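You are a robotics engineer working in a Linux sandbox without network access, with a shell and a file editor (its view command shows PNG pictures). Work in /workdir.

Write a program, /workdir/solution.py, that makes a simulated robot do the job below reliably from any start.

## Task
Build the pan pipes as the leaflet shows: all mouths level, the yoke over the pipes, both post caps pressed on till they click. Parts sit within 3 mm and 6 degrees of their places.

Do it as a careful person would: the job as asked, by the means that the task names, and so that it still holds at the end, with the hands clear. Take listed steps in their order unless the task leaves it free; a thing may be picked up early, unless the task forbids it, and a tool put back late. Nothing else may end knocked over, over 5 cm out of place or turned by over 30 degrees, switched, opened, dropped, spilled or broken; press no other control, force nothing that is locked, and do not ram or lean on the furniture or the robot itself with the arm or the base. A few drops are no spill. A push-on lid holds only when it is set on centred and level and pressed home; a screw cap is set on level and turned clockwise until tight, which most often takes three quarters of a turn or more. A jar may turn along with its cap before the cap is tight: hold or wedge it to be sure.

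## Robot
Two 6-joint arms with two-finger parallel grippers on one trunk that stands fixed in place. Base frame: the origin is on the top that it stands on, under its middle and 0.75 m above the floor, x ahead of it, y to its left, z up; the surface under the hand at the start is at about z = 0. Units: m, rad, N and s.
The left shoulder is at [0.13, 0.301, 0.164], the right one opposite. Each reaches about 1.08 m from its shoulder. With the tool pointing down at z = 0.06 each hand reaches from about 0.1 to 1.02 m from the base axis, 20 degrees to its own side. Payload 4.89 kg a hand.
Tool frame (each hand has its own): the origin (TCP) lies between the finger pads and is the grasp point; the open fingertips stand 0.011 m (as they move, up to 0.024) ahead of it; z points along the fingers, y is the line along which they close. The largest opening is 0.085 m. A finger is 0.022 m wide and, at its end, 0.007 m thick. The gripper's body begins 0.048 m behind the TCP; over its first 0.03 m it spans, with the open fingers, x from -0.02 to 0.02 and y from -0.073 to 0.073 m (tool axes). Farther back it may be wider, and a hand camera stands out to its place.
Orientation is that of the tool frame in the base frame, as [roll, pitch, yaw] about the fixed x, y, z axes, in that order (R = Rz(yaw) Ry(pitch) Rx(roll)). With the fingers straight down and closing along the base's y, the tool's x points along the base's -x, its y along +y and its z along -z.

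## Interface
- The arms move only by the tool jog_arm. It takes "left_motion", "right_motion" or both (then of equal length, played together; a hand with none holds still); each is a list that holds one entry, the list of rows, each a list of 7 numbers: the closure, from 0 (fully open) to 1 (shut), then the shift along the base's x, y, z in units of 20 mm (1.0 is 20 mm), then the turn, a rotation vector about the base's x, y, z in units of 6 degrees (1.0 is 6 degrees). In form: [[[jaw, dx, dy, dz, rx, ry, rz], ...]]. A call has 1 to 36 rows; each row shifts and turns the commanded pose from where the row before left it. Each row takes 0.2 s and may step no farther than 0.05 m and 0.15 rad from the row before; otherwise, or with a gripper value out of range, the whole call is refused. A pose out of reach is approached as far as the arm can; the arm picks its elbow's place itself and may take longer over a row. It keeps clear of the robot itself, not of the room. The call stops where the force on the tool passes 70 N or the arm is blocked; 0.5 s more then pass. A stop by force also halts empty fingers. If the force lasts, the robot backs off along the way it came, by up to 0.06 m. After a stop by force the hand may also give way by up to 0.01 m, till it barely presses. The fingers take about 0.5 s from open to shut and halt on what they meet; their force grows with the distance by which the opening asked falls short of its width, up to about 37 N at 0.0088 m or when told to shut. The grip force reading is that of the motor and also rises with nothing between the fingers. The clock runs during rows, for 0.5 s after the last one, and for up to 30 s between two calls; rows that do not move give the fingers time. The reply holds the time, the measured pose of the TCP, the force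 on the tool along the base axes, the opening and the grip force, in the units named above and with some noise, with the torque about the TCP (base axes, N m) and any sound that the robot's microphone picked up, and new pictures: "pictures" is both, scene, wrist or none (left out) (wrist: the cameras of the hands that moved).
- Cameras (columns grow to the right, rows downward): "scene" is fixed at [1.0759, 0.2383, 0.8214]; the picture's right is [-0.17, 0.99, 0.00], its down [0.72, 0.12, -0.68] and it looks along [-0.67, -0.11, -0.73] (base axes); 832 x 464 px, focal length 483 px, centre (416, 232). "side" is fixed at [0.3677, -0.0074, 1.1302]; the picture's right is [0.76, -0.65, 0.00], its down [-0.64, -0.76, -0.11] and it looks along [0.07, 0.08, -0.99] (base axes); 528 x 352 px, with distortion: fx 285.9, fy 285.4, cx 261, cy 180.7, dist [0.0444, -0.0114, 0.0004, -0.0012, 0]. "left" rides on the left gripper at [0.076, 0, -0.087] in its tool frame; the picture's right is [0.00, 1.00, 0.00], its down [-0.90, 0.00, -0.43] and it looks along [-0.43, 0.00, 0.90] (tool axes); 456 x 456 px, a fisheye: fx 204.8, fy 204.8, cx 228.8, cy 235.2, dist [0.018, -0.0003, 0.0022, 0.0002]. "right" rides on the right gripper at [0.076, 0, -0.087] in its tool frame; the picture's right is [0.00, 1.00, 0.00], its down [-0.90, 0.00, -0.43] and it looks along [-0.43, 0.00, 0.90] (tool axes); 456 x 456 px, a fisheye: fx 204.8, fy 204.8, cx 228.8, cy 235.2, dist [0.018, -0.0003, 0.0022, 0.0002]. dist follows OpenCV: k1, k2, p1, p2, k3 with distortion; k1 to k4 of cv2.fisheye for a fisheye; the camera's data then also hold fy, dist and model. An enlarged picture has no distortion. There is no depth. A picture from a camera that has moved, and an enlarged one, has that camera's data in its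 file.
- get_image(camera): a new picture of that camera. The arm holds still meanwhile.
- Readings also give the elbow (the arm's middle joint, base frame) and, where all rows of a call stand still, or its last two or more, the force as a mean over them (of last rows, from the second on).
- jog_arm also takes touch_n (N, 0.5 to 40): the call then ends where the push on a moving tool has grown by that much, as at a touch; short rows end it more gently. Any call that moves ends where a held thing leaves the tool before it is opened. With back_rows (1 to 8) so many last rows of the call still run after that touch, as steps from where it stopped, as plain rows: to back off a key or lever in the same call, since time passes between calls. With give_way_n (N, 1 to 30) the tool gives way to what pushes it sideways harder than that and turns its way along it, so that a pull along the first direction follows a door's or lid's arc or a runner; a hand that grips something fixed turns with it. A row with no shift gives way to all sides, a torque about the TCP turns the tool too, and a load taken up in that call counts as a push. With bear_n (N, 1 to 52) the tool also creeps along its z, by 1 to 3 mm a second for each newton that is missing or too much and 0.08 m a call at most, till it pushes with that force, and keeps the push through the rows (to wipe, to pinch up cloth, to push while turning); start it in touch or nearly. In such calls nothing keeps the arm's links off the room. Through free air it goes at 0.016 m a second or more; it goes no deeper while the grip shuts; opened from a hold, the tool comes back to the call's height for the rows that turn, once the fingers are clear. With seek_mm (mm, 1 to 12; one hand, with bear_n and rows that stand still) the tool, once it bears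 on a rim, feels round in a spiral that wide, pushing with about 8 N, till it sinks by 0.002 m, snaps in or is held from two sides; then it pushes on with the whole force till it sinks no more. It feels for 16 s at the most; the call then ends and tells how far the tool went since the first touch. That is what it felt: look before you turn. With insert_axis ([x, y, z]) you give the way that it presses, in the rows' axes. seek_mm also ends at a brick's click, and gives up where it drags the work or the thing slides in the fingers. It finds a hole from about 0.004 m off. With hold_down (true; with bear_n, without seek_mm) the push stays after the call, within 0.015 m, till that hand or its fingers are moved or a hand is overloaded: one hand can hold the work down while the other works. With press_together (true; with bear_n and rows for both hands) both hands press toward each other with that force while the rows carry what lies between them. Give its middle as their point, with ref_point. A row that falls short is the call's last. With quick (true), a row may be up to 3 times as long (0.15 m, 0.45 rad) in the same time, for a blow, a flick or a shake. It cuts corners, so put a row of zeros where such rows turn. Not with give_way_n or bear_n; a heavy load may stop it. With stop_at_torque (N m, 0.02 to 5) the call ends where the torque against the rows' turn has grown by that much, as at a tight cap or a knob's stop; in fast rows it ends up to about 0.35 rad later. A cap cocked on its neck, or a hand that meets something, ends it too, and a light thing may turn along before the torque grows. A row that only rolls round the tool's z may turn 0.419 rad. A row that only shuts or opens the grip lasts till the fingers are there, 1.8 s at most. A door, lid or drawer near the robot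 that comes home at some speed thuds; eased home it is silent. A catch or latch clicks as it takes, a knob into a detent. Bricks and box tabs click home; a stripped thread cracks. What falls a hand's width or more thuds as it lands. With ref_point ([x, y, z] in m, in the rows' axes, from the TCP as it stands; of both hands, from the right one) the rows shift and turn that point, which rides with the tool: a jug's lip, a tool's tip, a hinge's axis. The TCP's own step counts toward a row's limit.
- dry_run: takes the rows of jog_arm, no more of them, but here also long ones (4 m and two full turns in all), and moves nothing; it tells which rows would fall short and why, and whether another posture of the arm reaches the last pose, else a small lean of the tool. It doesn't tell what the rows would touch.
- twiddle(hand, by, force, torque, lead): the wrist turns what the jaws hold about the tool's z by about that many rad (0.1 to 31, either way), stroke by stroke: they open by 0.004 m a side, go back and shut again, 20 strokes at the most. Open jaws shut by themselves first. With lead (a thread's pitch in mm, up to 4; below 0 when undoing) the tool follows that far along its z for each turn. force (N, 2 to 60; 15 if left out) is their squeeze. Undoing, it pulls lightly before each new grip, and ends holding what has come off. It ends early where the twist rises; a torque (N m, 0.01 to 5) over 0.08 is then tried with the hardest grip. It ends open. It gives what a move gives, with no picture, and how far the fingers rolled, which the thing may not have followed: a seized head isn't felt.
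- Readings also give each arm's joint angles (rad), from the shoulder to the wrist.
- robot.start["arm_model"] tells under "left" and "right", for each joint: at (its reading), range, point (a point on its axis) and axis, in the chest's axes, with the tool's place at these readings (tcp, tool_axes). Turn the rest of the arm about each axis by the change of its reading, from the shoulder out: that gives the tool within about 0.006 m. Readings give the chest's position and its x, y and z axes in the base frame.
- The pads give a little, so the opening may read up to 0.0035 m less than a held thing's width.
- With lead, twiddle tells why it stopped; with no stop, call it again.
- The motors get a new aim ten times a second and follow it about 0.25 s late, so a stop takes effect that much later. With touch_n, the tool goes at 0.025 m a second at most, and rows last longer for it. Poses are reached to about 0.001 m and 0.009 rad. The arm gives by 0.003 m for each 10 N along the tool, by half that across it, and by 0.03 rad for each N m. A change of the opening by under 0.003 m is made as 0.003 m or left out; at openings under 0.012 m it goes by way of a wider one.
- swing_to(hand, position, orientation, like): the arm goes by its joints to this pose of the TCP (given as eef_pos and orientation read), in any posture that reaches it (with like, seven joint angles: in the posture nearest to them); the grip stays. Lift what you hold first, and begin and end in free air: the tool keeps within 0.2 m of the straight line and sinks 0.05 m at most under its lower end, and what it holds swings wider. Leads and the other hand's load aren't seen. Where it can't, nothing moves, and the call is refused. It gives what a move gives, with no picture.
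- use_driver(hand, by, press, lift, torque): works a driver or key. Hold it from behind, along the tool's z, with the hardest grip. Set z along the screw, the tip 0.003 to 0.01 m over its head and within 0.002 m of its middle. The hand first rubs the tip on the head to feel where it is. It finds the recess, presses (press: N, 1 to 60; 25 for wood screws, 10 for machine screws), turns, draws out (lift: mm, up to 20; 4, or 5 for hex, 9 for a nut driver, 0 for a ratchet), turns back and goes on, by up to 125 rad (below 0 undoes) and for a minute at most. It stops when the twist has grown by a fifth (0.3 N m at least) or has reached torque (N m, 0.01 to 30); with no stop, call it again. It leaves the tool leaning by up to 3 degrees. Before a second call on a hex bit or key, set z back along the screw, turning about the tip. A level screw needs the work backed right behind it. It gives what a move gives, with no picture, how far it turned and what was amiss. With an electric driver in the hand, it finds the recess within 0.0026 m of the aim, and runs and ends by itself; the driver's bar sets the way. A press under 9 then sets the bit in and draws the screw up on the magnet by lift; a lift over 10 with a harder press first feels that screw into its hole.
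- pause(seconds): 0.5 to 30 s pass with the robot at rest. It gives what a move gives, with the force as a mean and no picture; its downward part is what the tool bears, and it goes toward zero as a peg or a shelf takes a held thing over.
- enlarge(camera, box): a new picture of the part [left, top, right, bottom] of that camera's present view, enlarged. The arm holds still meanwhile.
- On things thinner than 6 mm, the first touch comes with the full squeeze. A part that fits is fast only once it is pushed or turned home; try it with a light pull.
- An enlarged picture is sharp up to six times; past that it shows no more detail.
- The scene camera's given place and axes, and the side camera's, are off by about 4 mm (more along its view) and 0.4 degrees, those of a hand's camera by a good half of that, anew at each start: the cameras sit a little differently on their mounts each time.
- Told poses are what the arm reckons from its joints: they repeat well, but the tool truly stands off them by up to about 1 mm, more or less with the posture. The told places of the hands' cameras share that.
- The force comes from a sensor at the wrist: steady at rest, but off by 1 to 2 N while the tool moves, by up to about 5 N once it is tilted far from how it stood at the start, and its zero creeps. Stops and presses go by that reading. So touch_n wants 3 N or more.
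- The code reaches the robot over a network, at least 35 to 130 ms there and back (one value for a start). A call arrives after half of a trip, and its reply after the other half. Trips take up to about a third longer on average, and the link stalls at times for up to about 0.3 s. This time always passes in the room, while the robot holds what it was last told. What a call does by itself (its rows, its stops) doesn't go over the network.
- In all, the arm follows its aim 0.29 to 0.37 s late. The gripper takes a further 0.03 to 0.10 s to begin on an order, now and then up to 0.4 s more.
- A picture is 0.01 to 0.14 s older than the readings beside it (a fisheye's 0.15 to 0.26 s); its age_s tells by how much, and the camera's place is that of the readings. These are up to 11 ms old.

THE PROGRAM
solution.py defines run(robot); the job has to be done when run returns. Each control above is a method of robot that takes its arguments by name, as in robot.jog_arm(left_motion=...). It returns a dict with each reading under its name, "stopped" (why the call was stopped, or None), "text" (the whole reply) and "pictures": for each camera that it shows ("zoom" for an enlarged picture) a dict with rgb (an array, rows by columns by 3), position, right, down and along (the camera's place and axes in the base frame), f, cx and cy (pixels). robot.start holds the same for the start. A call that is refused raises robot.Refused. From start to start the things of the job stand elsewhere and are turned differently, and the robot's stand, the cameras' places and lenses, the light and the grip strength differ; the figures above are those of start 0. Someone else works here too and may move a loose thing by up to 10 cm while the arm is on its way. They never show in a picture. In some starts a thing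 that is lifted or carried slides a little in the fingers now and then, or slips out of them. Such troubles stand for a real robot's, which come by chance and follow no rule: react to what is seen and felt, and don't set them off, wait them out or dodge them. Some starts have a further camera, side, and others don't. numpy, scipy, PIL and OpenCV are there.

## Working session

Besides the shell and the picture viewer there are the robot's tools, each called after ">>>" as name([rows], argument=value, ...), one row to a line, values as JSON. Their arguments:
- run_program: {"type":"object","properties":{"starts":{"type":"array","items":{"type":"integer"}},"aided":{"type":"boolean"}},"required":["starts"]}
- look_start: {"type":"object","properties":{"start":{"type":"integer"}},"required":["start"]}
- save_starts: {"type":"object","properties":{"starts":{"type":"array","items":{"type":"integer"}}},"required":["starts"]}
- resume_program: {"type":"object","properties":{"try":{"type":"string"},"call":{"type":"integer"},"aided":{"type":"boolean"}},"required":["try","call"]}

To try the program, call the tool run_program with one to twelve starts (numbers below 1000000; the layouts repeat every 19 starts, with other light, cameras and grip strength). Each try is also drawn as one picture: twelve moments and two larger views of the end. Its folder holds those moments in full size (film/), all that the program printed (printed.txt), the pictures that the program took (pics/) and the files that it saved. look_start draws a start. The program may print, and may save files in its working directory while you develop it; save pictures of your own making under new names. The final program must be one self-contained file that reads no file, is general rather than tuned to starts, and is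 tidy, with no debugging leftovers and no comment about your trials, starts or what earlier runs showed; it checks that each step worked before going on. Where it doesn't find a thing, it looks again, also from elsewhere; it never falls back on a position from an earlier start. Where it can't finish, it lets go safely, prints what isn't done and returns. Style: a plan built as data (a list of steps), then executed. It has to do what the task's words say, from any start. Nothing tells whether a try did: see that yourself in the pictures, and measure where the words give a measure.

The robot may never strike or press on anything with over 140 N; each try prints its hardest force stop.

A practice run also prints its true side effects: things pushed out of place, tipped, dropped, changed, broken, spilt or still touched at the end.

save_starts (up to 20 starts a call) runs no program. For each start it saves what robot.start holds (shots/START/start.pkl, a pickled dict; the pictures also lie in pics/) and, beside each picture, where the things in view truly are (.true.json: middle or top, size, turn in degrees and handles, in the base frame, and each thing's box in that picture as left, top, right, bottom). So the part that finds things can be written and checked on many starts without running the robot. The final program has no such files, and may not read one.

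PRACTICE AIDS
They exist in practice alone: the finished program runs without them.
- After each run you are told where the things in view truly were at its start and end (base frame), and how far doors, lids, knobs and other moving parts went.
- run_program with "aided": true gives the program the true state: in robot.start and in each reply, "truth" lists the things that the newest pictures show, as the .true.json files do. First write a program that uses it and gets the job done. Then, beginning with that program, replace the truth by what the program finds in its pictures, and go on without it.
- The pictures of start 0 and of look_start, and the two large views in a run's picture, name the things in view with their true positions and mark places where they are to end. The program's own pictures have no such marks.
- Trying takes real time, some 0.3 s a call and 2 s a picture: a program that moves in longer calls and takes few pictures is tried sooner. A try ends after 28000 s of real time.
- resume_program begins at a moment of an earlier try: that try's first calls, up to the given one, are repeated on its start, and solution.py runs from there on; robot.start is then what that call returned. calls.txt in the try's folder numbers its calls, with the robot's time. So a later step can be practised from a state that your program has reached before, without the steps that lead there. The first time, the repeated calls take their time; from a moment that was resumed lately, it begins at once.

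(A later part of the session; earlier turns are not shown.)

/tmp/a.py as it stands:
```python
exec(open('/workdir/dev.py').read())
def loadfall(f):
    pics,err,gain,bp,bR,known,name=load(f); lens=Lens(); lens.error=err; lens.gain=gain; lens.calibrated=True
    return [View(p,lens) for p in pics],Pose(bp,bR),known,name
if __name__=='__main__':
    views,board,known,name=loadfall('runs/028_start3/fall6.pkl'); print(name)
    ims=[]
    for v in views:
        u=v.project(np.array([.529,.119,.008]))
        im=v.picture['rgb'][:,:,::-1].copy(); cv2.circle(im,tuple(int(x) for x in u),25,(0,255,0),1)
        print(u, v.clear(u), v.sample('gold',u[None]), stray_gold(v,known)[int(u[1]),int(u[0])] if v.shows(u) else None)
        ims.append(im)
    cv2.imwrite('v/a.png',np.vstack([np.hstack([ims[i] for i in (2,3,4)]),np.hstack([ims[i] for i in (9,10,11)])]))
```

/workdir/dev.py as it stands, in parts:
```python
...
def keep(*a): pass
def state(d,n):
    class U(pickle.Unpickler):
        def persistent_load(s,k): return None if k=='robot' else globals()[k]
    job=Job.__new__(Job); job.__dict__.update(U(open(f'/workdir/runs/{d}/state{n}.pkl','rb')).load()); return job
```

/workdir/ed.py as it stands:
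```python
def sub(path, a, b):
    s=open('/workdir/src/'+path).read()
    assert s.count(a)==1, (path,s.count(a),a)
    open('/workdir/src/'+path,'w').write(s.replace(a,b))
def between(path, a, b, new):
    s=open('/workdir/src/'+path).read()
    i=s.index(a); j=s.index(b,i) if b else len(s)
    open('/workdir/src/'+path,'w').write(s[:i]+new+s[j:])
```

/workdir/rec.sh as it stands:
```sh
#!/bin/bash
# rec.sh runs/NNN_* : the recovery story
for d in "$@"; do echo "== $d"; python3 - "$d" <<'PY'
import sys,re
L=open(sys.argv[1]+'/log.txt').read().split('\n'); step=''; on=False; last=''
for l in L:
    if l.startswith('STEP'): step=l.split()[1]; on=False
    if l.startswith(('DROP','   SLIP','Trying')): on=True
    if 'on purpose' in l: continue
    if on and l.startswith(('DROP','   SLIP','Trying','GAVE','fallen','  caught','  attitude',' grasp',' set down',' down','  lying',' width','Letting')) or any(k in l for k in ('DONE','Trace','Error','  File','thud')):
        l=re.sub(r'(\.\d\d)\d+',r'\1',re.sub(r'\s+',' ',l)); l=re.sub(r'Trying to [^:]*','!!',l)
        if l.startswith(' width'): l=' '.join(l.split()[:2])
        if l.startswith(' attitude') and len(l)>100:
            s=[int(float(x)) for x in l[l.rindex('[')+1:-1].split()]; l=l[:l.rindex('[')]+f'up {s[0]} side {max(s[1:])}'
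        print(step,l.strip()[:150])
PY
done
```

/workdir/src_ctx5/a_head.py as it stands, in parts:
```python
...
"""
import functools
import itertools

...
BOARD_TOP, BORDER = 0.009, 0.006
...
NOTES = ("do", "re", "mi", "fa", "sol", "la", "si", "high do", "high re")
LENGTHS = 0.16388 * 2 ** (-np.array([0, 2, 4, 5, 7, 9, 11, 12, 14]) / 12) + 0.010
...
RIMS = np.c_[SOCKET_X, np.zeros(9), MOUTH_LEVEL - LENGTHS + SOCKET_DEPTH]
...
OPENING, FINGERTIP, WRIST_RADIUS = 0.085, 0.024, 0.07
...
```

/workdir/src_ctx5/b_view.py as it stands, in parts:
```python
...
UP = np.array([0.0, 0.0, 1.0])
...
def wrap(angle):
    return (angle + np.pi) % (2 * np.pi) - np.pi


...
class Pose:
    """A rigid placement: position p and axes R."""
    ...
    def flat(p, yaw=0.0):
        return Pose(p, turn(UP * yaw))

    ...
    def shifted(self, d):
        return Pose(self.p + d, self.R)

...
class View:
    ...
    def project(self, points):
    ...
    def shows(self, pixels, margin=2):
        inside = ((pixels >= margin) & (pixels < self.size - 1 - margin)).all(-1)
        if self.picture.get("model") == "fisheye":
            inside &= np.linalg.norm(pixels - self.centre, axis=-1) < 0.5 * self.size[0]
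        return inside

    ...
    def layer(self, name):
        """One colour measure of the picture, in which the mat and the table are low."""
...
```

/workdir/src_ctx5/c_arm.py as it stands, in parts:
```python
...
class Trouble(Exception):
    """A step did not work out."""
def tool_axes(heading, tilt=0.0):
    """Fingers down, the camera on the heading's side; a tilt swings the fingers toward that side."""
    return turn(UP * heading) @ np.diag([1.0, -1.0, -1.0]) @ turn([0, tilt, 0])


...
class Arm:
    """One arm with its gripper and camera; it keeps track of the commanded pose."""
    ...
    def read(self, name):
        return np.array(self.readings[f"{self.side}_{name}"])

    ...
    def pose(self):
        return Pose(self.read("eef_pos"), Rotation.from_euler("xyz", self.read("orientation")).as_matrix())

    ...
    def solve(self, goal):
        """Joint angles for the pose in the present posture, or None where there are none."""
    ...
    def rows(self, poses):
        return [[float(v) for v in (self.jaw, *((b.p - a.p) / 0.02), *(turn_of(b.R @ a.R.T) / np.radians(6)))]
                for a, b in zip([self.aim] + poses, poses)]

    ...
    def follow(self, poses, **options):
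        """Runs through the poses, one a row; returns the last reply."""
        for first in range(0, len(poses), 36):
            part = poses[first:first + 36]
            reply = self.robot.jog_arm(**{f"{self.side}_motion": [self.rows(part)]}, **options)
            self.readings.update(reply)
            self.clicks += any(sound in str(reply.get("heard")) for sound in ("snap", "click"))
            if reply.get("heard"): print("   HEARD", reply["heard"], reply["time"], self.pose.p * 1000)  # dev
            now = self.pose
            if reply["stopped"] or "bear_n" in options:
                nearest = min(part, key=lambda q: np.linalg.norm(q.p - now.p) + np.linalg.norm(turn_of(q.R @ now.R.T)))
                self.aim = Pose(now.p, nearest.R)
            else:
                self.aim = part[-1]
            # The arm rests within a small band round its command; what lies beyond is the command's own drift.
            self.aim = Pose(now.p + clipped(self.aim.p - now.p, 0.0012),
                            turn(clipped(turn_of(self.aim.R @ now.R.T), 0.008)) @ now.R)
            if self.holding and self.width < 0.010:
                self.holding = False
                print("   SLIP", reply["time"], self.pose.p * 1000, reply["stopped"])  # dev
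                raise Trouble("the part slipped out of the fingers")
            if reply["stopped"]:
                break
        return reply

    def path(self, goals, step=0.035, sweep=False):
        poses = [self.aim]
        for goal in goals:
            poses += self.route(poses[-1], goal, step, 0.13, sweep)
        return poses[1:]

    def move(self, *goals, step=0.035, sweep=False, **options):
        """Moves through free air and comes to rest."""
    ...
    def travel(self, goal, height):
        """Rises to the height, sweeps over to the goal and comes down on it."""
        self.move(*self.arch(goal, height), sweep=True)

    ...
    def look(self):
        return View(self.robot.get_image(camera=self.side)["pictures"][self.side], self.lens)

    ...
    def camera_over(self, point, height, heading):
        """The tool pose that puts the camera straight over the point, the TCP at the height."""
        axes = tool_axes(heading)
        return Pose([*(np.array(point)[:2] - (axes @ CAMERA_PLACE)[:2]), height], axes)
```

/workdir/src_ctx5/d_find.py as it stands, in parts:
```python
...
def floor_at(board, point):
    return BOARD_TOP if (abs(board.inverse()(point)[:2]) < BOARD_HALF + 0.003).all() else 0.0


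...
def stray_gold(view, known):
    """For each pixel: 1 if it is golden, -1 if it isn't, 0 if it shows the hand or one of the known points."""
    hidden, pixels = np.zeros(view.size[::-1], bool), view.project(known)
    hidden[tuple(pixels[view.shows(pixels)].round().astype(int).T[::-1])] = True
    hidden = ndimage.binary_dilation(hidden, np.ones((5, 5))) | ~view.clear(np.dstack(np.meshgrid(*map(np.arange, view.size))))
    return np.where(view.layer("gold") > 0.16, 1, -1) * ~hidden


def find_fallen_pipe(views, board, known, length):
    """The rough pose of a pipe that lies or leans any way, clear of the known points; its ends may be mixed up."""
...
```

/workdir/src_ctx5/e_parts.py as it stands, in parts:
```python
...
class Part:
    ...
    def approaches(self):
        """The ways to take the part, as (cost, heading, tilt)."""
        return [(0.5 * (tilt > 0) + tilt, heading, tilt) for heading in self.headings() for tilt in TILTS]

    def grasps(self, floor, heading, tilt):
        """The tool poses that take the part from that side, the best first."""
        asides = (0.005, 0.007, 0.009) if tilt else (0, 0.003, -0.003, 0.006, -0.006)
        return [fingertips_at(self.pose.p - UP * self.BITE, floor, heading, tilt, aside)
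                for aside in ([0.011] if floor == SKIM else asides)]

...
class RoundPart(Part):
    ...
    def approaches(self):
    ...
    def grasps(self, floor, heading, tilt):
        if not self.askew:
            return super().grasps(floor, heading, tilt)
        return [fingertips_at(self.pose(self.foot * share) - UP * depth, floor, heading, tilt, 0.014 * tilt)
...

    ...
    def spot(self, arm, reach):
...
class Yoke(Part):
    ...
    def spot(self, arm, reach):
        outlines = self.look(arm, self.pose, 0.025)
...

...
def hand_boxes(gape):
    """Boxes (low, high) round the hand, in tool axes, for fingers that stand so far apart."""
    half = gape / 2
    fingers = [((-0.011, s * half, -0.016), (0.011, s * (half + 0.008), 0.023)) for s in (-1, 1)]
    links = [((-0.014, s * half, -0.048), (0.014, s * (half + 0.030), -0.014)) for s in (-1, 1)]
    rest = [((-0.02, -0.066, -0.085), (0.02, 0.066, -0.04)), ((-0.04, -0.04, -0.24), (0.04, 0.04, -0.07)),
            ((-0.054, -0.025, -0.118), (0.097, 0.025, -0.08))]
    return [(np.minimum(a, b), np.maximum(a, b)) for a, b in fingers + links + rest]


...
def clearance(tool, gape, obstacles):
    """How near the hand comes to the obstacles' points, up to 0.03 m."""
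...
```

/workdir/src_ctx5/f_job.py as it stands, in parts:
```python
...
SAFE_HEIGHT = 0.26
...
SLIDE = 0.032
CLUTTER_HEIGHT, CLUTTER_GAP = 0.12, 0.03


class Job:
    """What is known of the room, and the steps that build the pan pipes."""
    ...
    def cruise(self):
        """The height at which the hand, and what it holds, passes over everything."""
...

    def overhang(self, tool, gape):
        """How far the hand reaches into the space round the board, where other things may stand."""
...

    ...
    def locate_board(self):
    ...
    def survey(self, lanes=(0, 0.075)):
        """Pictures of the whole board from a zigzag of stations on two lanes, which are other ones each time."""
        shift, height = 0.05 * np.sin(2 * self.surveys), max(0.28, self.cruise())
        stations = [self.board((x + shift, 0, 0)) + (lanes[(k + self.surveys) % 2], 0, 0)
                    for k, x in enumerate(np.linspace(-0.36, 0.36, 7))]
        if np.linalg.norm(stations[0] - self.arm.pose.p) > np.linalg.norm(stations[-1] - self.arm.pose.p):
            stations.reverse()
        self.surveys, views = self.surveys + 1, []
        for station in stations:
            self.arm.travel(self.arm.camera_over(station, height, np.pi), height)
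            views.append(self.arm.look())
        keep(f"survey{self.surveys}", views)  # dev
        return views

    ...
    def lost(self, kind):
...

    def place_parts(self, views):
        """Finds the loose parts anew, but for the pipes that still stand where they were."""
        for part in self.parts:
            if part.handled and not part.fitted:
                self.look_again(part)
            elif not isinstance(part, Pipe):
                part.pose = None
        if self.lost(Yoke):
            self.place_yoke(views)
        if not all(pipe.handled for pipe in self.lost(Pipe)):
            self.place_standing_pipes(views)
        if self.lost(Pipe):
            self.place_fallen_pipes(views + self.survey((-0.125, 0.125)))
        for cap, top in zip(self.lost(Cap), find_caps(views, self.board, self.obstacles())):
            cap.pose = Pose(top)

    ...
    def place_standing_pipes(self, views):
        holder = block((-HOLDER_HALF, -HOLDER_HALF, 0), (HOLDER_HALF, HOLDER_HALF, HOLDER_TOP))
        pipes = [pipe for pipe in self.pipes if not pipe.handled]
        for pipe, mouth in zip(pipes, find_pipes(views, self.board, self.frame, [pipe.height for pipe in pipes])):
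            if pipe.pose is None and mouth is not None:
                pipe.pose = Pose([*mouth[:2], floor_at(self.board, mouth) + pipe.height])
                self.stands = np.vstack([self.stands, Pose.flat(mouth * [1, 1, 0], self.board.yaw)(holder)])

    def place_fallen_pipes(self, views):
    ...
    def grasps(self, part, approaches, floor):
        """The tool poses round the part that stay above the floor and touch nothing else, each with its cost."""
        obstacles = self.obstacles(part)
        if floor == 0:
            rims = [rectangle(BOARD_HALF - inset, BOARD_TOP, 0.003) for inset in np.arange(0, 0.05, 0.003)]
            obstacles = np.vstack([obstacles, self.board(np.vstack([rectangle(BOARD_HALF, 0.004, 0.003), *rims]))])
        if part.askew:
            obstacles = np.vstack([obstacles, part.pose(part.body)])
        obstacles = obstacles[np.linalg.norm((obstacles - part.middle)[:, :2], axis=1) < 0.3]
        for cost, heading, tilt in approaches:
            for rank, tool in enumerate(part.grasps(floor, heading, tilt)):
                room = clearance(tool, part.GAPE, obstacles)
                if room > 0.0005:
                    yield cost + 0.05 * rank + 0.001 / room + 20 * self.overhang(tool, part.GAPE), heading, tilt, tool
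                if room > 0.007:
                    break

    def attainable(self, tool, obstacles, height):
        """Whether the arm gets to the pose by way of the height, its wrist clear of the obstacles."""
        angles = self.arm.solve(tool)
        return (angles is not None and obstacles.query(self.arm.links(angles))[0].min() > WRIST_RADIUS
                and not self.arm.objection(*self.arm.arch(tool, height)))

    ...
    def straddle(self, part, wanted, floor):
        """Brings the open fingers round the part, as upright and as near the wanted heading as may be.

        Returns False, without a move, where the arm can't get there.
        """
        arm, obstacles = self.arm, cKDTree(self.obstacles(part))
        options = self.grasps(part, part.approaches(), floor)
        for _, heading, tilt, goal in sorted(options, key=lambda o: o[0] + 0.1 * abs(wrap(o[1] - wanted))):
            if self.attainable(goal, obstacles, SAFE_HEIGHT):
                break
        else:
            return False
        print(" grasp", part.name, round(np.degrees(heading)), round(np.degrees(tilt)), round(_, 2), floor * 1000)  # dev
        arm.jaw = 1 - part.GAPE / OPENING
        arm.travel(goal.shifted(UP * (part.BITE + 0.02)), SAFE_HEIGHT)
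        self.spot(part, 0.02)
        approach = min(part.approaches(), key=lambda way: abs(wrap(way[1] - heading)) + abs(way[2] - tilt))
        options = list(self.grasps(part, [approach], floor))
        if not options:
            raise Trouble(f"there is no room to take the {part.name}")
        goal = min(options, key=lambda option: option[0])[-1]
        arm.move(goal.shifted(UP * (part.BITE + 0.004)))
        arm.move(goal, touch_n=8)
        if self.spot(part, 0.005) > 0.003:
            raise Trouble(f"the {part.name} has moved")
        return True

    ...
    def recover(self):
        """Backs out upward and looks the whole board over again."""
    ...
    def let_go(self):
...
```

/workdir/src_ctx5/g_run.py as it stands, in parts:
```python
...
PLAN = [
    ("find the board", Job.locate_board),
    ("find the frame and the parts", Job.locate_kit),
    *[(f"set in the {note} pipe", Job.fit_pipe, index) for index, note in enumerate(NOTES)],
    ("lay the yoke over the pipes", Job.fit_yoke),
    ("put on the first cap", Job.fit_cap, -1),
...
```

```bash
cd /workdir && cat ed.py && python3 - <<'EOF'
from ed import *
sub('src/d_find.py','''    return np.where(view.layer("gold") > 0.16, 1, -1) * ~hidden''','''    return np.where(view.layer("gold") > np.where(view.layer("light") > 0.65, 0.06, 0.15), 1, -1) * ~hidden''')
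EOF
cat > /tmp/b.py <<'EOF'
exec(open('/tmp/a.py').read().split("if __name__")[0])
import time
from multiprocessing import Pool
def one(f):
    views,board,known,name=loadfall(f); t=time.time()
    L=LENGTHS[NOTES.index(name[:-5])]
    out=[]
    global print
    print=lambda *a: out.append(' '.join(map(str,a)))
    find_fallen_pipe(views,board,known,L)
    return f'{f[5:]} {name} {out} {time.time()-t:.1f}s'
F=sorted(glob.glob('runs/028*/fall*.pkl'),key=lambda f:(f[:15],int(f.split('fall')[1][:-4])))
with Pool(2) as P:
    for r in P.imap(one,F): sys.stdout.write(r+'\n')
EOF
python3 /tmp/b.py
```

```text
def sub(path, a, b):
    s=open('/workdir/src/'+path).read()
    assert s.count(a)==1, (path,s.count(a),a)
    open('/workdir/src/'+path,'w').write(s.replace(a,b))
def between(path, a, b, new):
    s=open('/workdir/src/'+path).read()
    i=s.index(a); j=s.index(b,i) if b else len(s)
    open('/workdir/src/'+path,'w').write(s[:i]+new+s[j:])
028_start3/fall4.pkl re pipe ['fallen [321.18 -66.72  89.3 ] [0. 0.] 0.48 82'] 1.0s
028_start3/fall6.pkl sol pipe [] 0.9s
028_start3/fall10.pkl sol pipe [] 0.9s
028_start3/fall12.pkl la pipe ['fallen [ 333.31 -171.7    68.  ] [-89.93   3.58] 0.06 28'] 0.9s
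028_start3/fall14.pkl la pipe ['fallen [ 333.31 -174.7    59.94] [0. 0.] 0.06 26'] 0.9s
028_start3/fall16.pkl la pipe ['fallen [ 333.3  -166.96   46.71] [90.07 11.31] 0.08 31'] 0.9s
028_start3/fall18.pkl si pipe ['fallen [303.38 465.51  58.74] [-63.36  12.6 ] 0.22 67'] 1.0s
028_start3/fall20.pkl si pipe ['fallen [308.37 449.72  73.39] [-71.49  38.33] 0.22 64'] 1.0s
028_start3/fall22.pkl si pipe ['fallen [308.59 461.27  55.44] [-179.93    8.13] 0.21 62'] 0.9s
028_start3/fall25.pkl high re pipe ['fallen [250.37 634.39  16.88] [-111.73   60.88] 0.6 172'] 1.0s
028_start3/fall27.pkl high re pipe ['fallen [462.44 417.33  40.9 ] [-134.93   11.42] 0.54 154'] 1.1s
028_start9/fall3.pkl do pipe ['fallen [336.39 524.32  17.  ] [-87.98  87.96] 0.71 433'] 1.2s
028_start9/fall5.pkl do pipe ['fallen [333.39 526.33  15.13] [-90.03  85.03] 0.69 452'] 1.1s
028_start9/fall7.pkl do pipe ['fallen [334.52 526.33  20.  ] [-85.06  90.  ] 0.7 413'] 1.2s
028_start9/fall9.pkl sol pipe ['fallen [359.79 524.22  17.59] [93.79 86.19] 0.81 395'] 1.1s
028_start9/fall11.pkl sol pipe ['fallen [358.41 509.    24.97] [96.31 83.7 ] 0.78 410'] 1.2s
028_start9/fall13.pkl sol pipe ['fallen [359.92 524.25  14.  ] [-87.01  90.  ] 0.85 429'] 1.2s
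028_start9/fall15.pkl si pipe ['fallen [378.37 497.3   17.  ] [-86.21  86.19] 0.81 615'] 1.2s
028_start9/fall17.pkl si pipe ['fallen [469.67 476.19  30.31] [-74.08  74.64] 0.84 1712'] 1.2sTraceback (most recent call last):
  File "<stdin>", line 2, in <module>
  File "/workdir/ed.py", line 2, in sub
    s=open('/workdir/src/'+path).read()
      ~~~~^^^^^^^^^^^^^^^^^^^^^^
FileNotFoundError: [Errno 2] No such file or directory: '/workdir/src/src/d_find.py'
```

```bash
cd /workdir && python3 - <<'EOF'
from ed import *
sub('d_find.py','''    return np.where(view.layer("gold") > 0.16, 1, -1) * ~hidden''','''    return np.where(view.layer("gold") > np.where(view.layer("light") > 0.65, 0.06, 0.15), 1, -1) * ~hidden''')
EOF
python3 /tmp/b.py | cut -d' ' -f1,2,4- | sed 's/028_//;s/fallen//'
cat > /tmp/c.py <<'EOF'
exec(open('/tmp/a.py').read().split("if __name__")[0])
views,board,known,name=loadfall('runs/028_start3/fall12.pkl')
ims=[]
for v in [views[i] for i in (0,1,2,4,5,6,7,8,9,11,12,13)]:
    u=v.project(np.array([.336,-.172,.06])).astype(int)
    if not v.shows(u,10): continue
    s=stray_gold(v,known); im=v.picture['rgb'][:,:,::-1].copy()
    m=np.dstack([(s+1)*127]*3).astype(np.uint8)
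    c=[cv2.resize(np.pad(x,((60,60),(60,60),(0,0)))[u[1]+15:u[1]+105,u[0]+15:u[0]+105],None,fx=1.6,fy=1.6) for x in (im,m)]
    ims.append(np.vstack(c))
cv2.imwrite('v/a.png',np.hstack(ims[:9]))
EOF
python3 /tmp/c.py
```

```text
start3/fall4.pkl re [' [321.17 -63.1   88.68] [90.07  3.01] 0.75 224'] 1.1s
start3/fall6.pkl sol [' [527.61 115.53  14.  ] [-108.36   90.  ] 0.65 175'] 1.1s
start3/fall10.pkl sol [' [527.44 115.03  14.  ] [-108.36   90.  ] 0.68 189'] 1.0s
start3/fall12.pkl la [' [530.95 116.55  11.  ] [-111.73   86.46] 0.71 223'] 1.1s
start3/fall14.pkl la [' [529.7 119.   14. ] [-105.18   90.  ] 0.69 257'] 1.2s
start3/fall16.pkl la [' [528.4 117.9  14. ] [-108.36   90.  ] 0.72 239'] 1.2s
start3/fall18.pkl si [' [533.22 132.44  14.  ] [-108.36   90.  ] 0.73 300'] 1.2s
start3/fall20.pkl si [' [534.46 127.75  11.62] [-109.91   85.12] 0.72 287'] 1.2s
start3/fall22.pkl si [' [531.64 121.66  14.  ] [-108.36   90.  ] 0.69 285'] 1.2s
start3/fall25.pkl high pipe [' [532.27 131.13   9.55] [-110.48   83.32] 0.84 490'] 1.2s
start3/fall27.pkl high pipe [' [530.93 128.55  14.  ] [-111.73   90.  ] 0.84 430'] 1.2s
start9/fall3.pkl do [' [333.39 525.35  22.41] [-90.03  87.4 ] 0.75 519'] 1.2s
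start9/fall5.pkl do [' [333.39 526.41  20.  ] [-90.03  90.  ] 0.75 582'] 1.2s
start9/fall7.pkl do [' [333.39 525.35  16.46] [-90.03  87.61] 0.73 515'] 1.2s
start9/fall9.pkl sol [' [357.39 521.38  23.56] [-90.03  86.42] 0.84 593'] 1.2s
start9/fall11.pkl sol [' [357.73 520.91  25.66] [95.68 84.32] 0.81 646'] 1.2s
start9/fall13.pkl sol [' [360.39 524.31  14.  ] [-85.94  90.  ] 0.86 608'] 1.2s
start9/fall15.pkl si [' [375.38 517.52  14.  ] [-90.03  90.  ] 0.83 864'] 1.2s
start9/fall17.pkl si [' [470.75 469.55  36.44] [-70.37  78.59] 0.84 2423'] 1.2s
```

View /workdir/v/a.png

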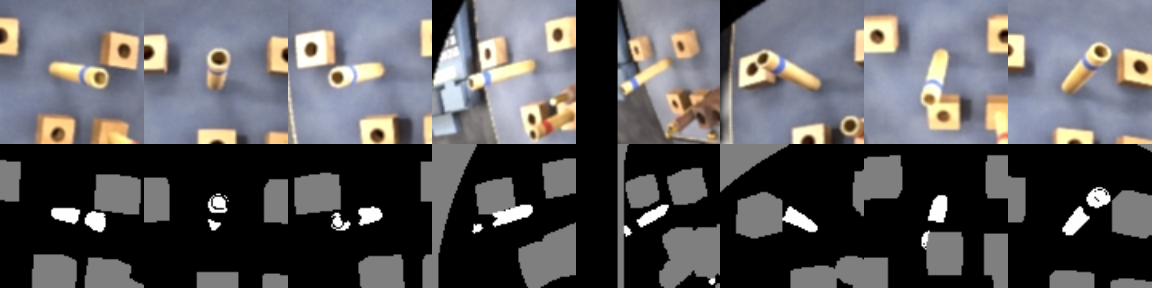

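```bash
cd /workdir && python3 - <<'EOF'
from ed import *
sub('f_job.py','''        if not all(pipe.handled for pipe in self.lost(Pipe)):
            self.place_standing_pipes(views)''','''        if self.lost(Pipe):
            self.place_standing_pipes(views)''')
sub('f_job.py','''        pipes = [pipe for pipe in self.pipes if not pipe.handled]
''','''        pipes = [pipe for pipe in self.pipes if not pipe.fitted]
''')
sub('f_job.py','''                self.stands = np.vstack([self.stands, Pose.flat(mouth * [1, 1, 0], self.board.yaw)(holder)])
''','''                if not pipe.handled:
                    self.stands = np.vstack([self.stands, Pose.flat(mouth * [1, 1, 0], self.board.yaw)(holder)])
''')
between('f_job.py','''        shift, height = 0.05''','''        keep(f"survey''','''        arm, shift, height = self.arm, 0.05 * np.sin(2 * self.surveys), max(0.28, self.cruise())
        stations = [self.board((x + shift, 0, 0)) + (lanes[(k + self.surveys) % 2], 0, 0)
                    for k, x in enumerate(np.linspace(-0.36, 0.36, 7))]
        if np.linalg.norm(stations[0] - arm.pose.p) > np.linalg.norm(stations[-1] - arm.pose.p):
            stations.reverse()
        self.surveys, views = self.surveys + 1, []
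        for station in stations:
            goals = [arm.camera_over(place, height, np.pi) for place in np.linspace(station, self.board.p, 10)]
            arm.travel(next((goal for goal in goals if arm.solve(goal) is not None), goals[-1]), height)
            views.append(arm.look())
''')
sub('c_arm.py','''            now = self.pose
            if reply["stopped"] or''','''            if reply["stopped"]: print("   STOP", reply["time"], self.pose.p * 1000, (self.pose.p - poses[-1].p) * 1000, self.read("contact_force"), self.read("wrist_torque") * 100)  # dev
            now = self.pose
            if reply["stopped"] or''')
EOF
cat > dev/t8.py <<'EOF'
def run(robot):
    job=Job(robot); job.locate_board(); arm=job.arm
    y=.06-.0205+.005
    for gape in (.038,):
        arm.jaw=1-gape/OPENING
        for d in (8,10,12,14,17,20,24,28,32,36):
            top=Pose((.374+d/1000+gape/2,y,RIMS[5,2]+FINGERTIP+.004),tool_axes(np.pi/2))
            if d==8: arm.travel(top,.26)
            else: arm.move(top)
            r=arm.follow(arm.path([top.shifted(-UP*.07)],.003),touch_n=3)
            print('PROBE',gape,d,round((RIMS[5,2]-(arm.pose.p[2]-FINGERTIP))*1000,1),bool(r['stopped']),arm.width,arm.read('contact_force'))
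            arm.move(Pose([*arm.aim.p[:2],top.p[2]],top.R))
    arm.move(top.shifted(UP*.12))
    for gape in (.085,.046,.038,.032,.024,0):
        top=Pose((.45,.2,.05),tool_axes(np.pi)); arm.jaw=1-gape/OPENING
        arm.travel(top,.26 if gape==.085 else 0)
        r=arm.follow(arm.path([top.shifted(-UP*.04)],.002),touch_n=3)
        print('TIP',gape,round((arm.pose.p[2]-BOARD_TOP)*1000,1),arm.width,arm.read('contact_force'))
    arm.move(top)
EOF
./build.sh dev/t8.py
```

```text
(no output)
```

>>> run_program(starts=[0], aided=true)

```text
start 0: the program crashed; ended at 99 s after 36 calls; force stops 0; side effects: none; picture: runs/029_start0/film.png
truly, at the start (base frame, m): do pipe middle [0.405, 0.27, 0.096], turned -90.0 degrees; re pipe middle [0.305, -0.15, 0.087], turned -90.0 degrees; mi pipe middle [0.305, 0.34, 0.079], turned -90.0 degrees; fa pipe middle [0.405, -0.22, 0.075], turned -90.0 degrees; sol pipe middle [0.305, 0.27, 0.069], turned -90.0 degrees; la pipe middle [0.305, -0.29, 0.063], turned -90.0 degrees; si pipe middle [0.305, 0.41, 0.057], turned -90.0 degrees; high do pipe middle [0.405, -0.15, 0.055], turned -90.0 degrees; high re pipe middle [0.405, 0.34, 0.051], turned -90.0 degrees; pipe yoke middle [0.215, 0.06, 0.025], turned -90.0 degrees; post cap middle [0.371, 0.419, 0.017], turned 10.0 degrees; post cap middle [0.173, 0.074, 0.017], turned 159.0 degrees; electric pencil sharpener start key middle [0.555, 0.212, 0.112], slid to -0.0 (shut 0.0, open 0.003); battery charger middle [0.578, -0.03, 0.014], turned -90.0 degrees; battery charger plug middle [0.745, -0.1, 0.075], turned -90.0 degrees; electric pencil sharpener middle [0.59, 0.2, 0.055], turned -90.0 degrees
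truly, at the end (base frame, m): do pipe middle [0.405, 0.27, 0.096], turned -90.0 degrees; re pipe middle [0.305, -0.15, 0.087], turned -90.0 degrees; mi pipe middle [0.305, 0.34, 0.079], turned -90.0 degrees; fa pipe middle [0.405, -0.22, 0.075], turned -90.0 degrees; sol pipe middle [0.305, 0.27, 0.069], turned -90.0 degrees; la pipe middle [0.305, -0.29, 0.063], turned -90.0 degrees; si pipe middle [0.305, 0.41, 0.057], turned -90.0 degrees; high do pipe middle [0.405, -0.15, 0.055], turned -90.0 degrees; high re pipe middle [0.405, 0.34, 0.051], turned -90.0 degrees; pipe yoke middle [0.215, 0.06, 0.025], turned -90.0 degrees; post cap middle [0.371, 0.419, 0.017], turned 10.0 degrees; post cap middle [0.173, 0.074, 0.017], turned 159.0 degrees; electric pencil sharpener start key middle [0.555, 0.212, 0.112], slid to -0.0 (shut 0.0, open 0.003); electric pencil sharpener shavings drawer middle [0.579, 0.2, 0.019], slid to 0.0 (shut 0.0, open 0.07); electric pencil sharpener middle [0.59, 0.2, 0.055], turned -90.0 degrees; pan pipe frame middle [0.36, 0.06, 0.09], turned -90.0 degrees
truly, parts that move: electric pencil sharpener start key slides from 0 (shut) to 3 (open) mm: -0 at the start, -0 to -0 on the way, -0 at the end; card terminal three key slides from 0 (shut) to 3 (open) mm: -0 at the start, -0 to -0 on the way, -0 at the end; card terminal six key slides from 0 (shut) to 3 (open) mm: -0 at the start, -0 to -0 on the way, -0 at the end; card terminal nine key slides from 0 (shut) to 3 (open) mm: -0 at the start, -0 to -0 on the way, -0 at the end; card terminal two key slides from 0 (shut) to 3 (open) mm: -0 at the start, -0 to -0 on the way, -0 at the end; card terminal confirm key slides from 0 (shut) to 3 (open) mm: -0 at the start, -0 to -0 on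 the way, -0 at the end; electric pencil sharpener shavings drawer slides from 0 (shut) to 70 (open) mm: 0 at the start, 0 to 0 on the way, 0 at the end
Traceback (most recent call last):
  File "solution.py", line 1751, in run
    arm.travel(top,.26 if gape==.085 else 0)
    ~~~~~~~~~~^^^^^^^^^^^^^^^^^^^^^^^^^^^^^^
  File "solution.py", line 464, in travel
    self.move(*self.arch(goal, height), sweep=True)
    ~~~~~~~~~^^^^^^^^^^^^^^^^^^^^^^^^^^^^^^^^^^^^^^
  File "solution.py", line 460, in move
    raise Trouble(f"the {self.side} hand fell short: {reply['stopped'] or 'out of reach'}")
<run_path>.Trouble: the left hand fell short: stopped in row 4 (left hand): the held thing left the tool; the commanded pose is now the measured one
```

```bash
cd /workdir && grep -E "PROBE|TIP" runs/029*/log.txt
```

```text
PROBE 0.038 8 7.3 True 0.0384 [-0.5  0.1  1.2]
PROBE 0.038 10 7.3 True 0.0384 [-0.5 -0.4  1.2]
PROBE 0.038 12 7.6 True 0.0384 [-0.3  0.   1.1]
PROBE 0.038 14 12.6 True 0.0384 [ 0.7  0.  -0.1]
PROBE 0.038 17 41.1 True 0.0384 [-0.4 -0.8  0.4]
PROBE 0.038 20 42.3 True 0.0384 [ 0.3 -0.7  1.3]
PROBE 0.038 24 44.6 True 0.0384 [ 0.6 -0.4  0.9]
PROBE 0.038 28 46.6 True 0.0384 [ 0.7 -0.1  0. ]
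PROBE 0.038 32 52.5 True 0.0384 [ 0.5  0.3 -0.5]
PROBE 0.038 36 63.0 True 0.0384 [ 1.   0.3 -0.2]
TIP 0.085 10.8 0.0852 [ 0.  -0.4  1. ]
```

```bash
cd /workdir && grep -n "GAPE" src/*.py | cut -c1-170
```

```text
src/e_parts.py:56:    WIDTH is what the fingers close on, GAPE how far they open, BITE how far down they take it.
src/e_parts.py:155:    WIDTH, GAPE, BITE, MOST_TILT = 2 * PIPE_RADIUS, 0.038, 0.036, 0.1
src/e_parts.py:208:    WIDTH, GAPE, BITE = 2 * YOKE_HALF[1], 0.046, 0.018
src/e_parts.py:244:    WIDTH, GAPE, BITE, MOST_TILT, LEAST_TILT = 2 * CAP_RADIUS, 0.032, 0.0125, 0.1, np.radians(-15)
src/f_job.py:227:                room = clearance(tool, part.GAPE, obstacles)
src/f_job.py:229:                    yield cost + 0.05 * rank + 0.001 / room + 20 * self.overhang(tool, part.GAPE), heading, tilt, tool
src/f_job.py:279:        arm.jaw = 1 - part.GAPE / OPENING
src/f_job.py:301:        arm.move(arm.aim.shifted(way * (SLIDE + (part.GAPE - part.WIDTH) / 2)), step=0.004, touch_n=8)
src/f_job.py:438:            return (tool(hand_points(part.GAPE))[:, 2].min() > BOARD_TOP and self.overhang(tool, part.GAPE) < 0.008
src/f_job.py:439:                    and clearance(tool, part.GAPE, points) > 0.01)
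src/f_job.py:478:        self.release(rest, part.GAPE, 0.04)
src/f_job.py:520:        self.release_home(yoke.GAPE, 0.07)
src/f_job.py:537:                return self.release_home(cap.GAPE, 0.03)
src/f_job.py:561:        arm.set_opening(cap.GAPE)
```

```bash
cd /workdir && python3 - <<'EOF'
from ed import *
between('e_parts.py','''    fingers = [((-0.011''','''    rest = [''','''    fingers = [((-wide, s * half, back), (wide, s * (half + thick), front)) for s in (-1, 1)
               for wide, thick, back, front in ((0.011, 0.008, 0.019, 0.023), (0.011, 0.015, -0.016, 0.019),
                                                (0.014, 0.033, -0.048, -0.014))]
''')
sub('e_parts.py','fingers + links + rest','fingers + rest')
between('f_job.py','''        for cost, heading, tilt in approaches:''','''    def attainable''','''        for cost, heading, tilt in approaches:
            for rank, tool in enumerate(part.grasps(floor, heading, tilt)):
                rooms = {gape: clearance(tool, gape, obstacles) for gape in (part.GAPE, part.WIDTH + 0.008)}
                for gape, room in rooms.items():
                    if room > 0.0005:
                        cramp = 0.001 / room + 0.002 / (gape - part.WIDTH) + 20 * self.overhang(tool, gape)
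                        yield Grasp(cost + 0.05 * rank + cramp, heading, tilt, gape, tool)
                if rooms[part.GAPE] > 0.007:
                    break

''')
sub('f_job.py','''        """The tool poses round the part that stay above the floor and touch nothing else, each with its cost."""''','''        """The grasps of the part that stay above the floor and touch nothing else."""''')
between('f_job.py','''        options = self.grasps(part, part.approaches(), floor)''','''        if self.spot(part, 0.005)''','''        options = sorted(self.grasps(part, part.approaches(), floor),
                         key=lambda grasp: grasp.cost + 0.1 * abs(wrap(grasp.heading - wanted)))
        grasp = next((grasp for grasp in options if self.attainable(grasp.tool, obstacles, SAFE_HEIGHT)), None)
        if grasp is None:
            return False
        print(" grasp", part.name, round(np.degrees(grasp.heading)), round(np.degrees(grasp.tilt)), round(grasp.cost, 2), floor * 1000, grasp.gape * 1000)  # dev
        arm.jaw = 1 - part.GAPE / OPENING
        arm.travel(grasp.tool.shifted(UP * (part.BITE + 0.02)), SAFE_HEIGHT)
        self.spot(part, 0.02)
        approach = min(part.approaches(), key=lambda way: abs(wrap(way[1] - grasp.heading)) + abs(way[2] - grasp.tilt))
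        grasp = min(self.grasps(part, [approach], floor), key=lambda grasp: grasp.cost, default=None)
        if grasp is None:
            raise Trouble(f"there is no room to take the {part.name}")
        arm.jaw = 1 - grasp.gape / OPENING
        arm.move(grasp.tool.shifted(UP * (part.BITE + 0.004)))
        arm.move(grasp.tool, touch_n=8)
''')
sub('f_job.py','(SLIDE + (part.GAPE - part.WIDTH) / 2)','(SLIDE + (arm.width - part.WIDTH) / 2)')
sub('f_job.py','''CLUTTER_HEIGHT, CLUTTER_GAP = 0.12, 0.03
''','''CLUTTER_HEIGHT, CLUTTER_GAP = 0.12, 0.03

Grasp = collections.namedtuple("Grasp", "cost heading tilt gape tool")
''')
sub('a_head.py','import functools\n','import collections\nimport functools\n')
EOF
cat > dev/t7.py <<'EOF'
ATTEMPTS = 5
CHANCE = dict(pipe=(.45,1), cap=(1,2), yoke=(0,1))
class Dropped(Exception): pass
def run(robot):
    import traceback
    job=Job(robot); rng=np.random.default_rng(int(robot.start['pictures']['left']['rgb'].sum())+SEED)
    pending={p:[int(rng.integers(2,18)) for _ in range(CHANCE[p.name.split()[-1]][1])] for p in job.parts if rng.random()<CHANCE[p.name.split()[-1]][0]}
    plain=Arm.follow; plain_take=Job.take; armed=[False]
    def take(self,part,wanted):
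        armed[0]=False; plain_take(self,part,wanted); armed[0]=True
    Job.take=take
    def truth(part):
        seen=[]
        for cam in ('scene','left'):
            tr=robot.get_image(camera=cam).get('truth',[]); seen+=[t for t in (tr if isinstance(tr,list) else tr.get('things',[])) if t['name'] in (part.name,'pipe '+part.name)]
        for t in seen[:2 if 'cap' in part.name else 1]: print('DROP truth',np.array(t['centre'])*1000,t['tilt'])
    def follow(self,poses,**o):
        part=job.held
        if self.holding and armed[0] and pending.get(part) and not o:
            pending[part][0]-=len(poses)
            if pending[part][0]<0:
                n=min(30,len(poses)+pending[part].pop(0)); poses=(poses+[poses[-1]]*3)[:n+2]; rows=self.rows(poses)
                for r in rows[n:]: r[0]=.4 if part is job.yoke else .7
                self.readings.update(robot.jog_arm(left_motion=[rows])); self.aim=poses[-1]; self.holding=False
                print('DROP',part.name,poses[n].p*1000)
                robot.pause(seconds=2); truth(part)
                raise Dropped()
        return plain(self,poses,**o)
    Arm.follow=follow
    def attempt(name,action,*args):
        k=0
        while k<ATTEMPTS:
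            try:
                if k: job.recover()
                action(job,*args); return True
            except Dropped: k=1
            except (Trouble,robot.Refused) as t: print(f"Trying to {name}: {t}."); k+=1
        return False
    try:
        for n,step in enumerate(PLAN):
            print("STEP",n,step[0],job.arms[0].readings['time'])
            if not attempt(*step):
                print("GAVE UP"); job.let_go(); break
        print("DONE", job.arms[0].readings['time'])
    except Exception:
        print(traceback.format_exc())
SEED=0
EOF
sed -i "s/'  lying',//; s/' width','Letting'/' width','Letting','   STOP'/" rec.sh
python3 - <<'EOF'
s=open('/workdir/rec.sh').read()
s=s.replace("    if 'on purpose' in l: continue\n","    if l.startswith('   STOP') and not (L[i+1].startswith('Trying')): continue\n    if l.startswith('  caught') and float(l.split()[-1])<.4: continue\n").replace("for l in L:","for i,l in enumerate(L):")
open('/workdir/rec.sh','w').write(s)
EOF
cat > /tmp/t.py <<'EOF'
exec(open('/workdir/dev.py').read())
import time
for d in ('026_start35','026_start58','026_start47'):
  for n in (2,12,14):
    job=state(d,n)
    for p in job.parts: p.handled=False
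    part=job.pipes[0] if n==2 else job.caps[-1 if n==12 else 1]
    t=time.time(); o=sorted(job.grasps(part,part.approaches(),floor_at(job.board,part.middle)),key=lambda g:g.cost); print(d,n,len(o),round(time.time()-t,1),o[0][:4])
EOF
python3 /tmp/t.py; ./build.sh dev/t7.py
```

```text
026_start35 2 540 0.3 (np.float64(0.12424242424242424), np.float64(0.2617993877991494), np.float64(0.0), 0.038)
026_start35 12 530 0.8 (np.float64(0.15833333333333333), np.float64(2.2252947962927703), np.float64(0.0), 0.032)
026_start35 14 338 6.0 (np.float64(0.48904144305110864), np.float64(5.6286868376817125), np.float64(0.0), 0.032)
026_start58 2 540 0.4 (np.float64(0.12424242424242424), np.float64(0.2617993877991494), np.float64(0.0), 0.038)
026_start58 12 608 4.7 (np.float64(0.2657568886850366), np.float64(3.141592653589793), np.float64(0.0), 0.032)
026_start58 14 520 0.5 (np.float64(0.15833333333333333), np.float64(0.2617993877991494), np.float64(0.0), 0.032)
026_start47 2 540 0.4 (np.float64(0.12424242424242424), np.float64(0.2617993877991494), np.float64(0.0), 0.038)
026_start47 12 516 2.0 (np.float64(0.24833333333333313), np.float64(0.2617993877991494), np.float64(0.0), 0.032)
026_start47 14 504 1.0 (np.float64(0.3361576244477482), np.float64(3.141592653589793), np.float64(0.0), 0.032)
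```

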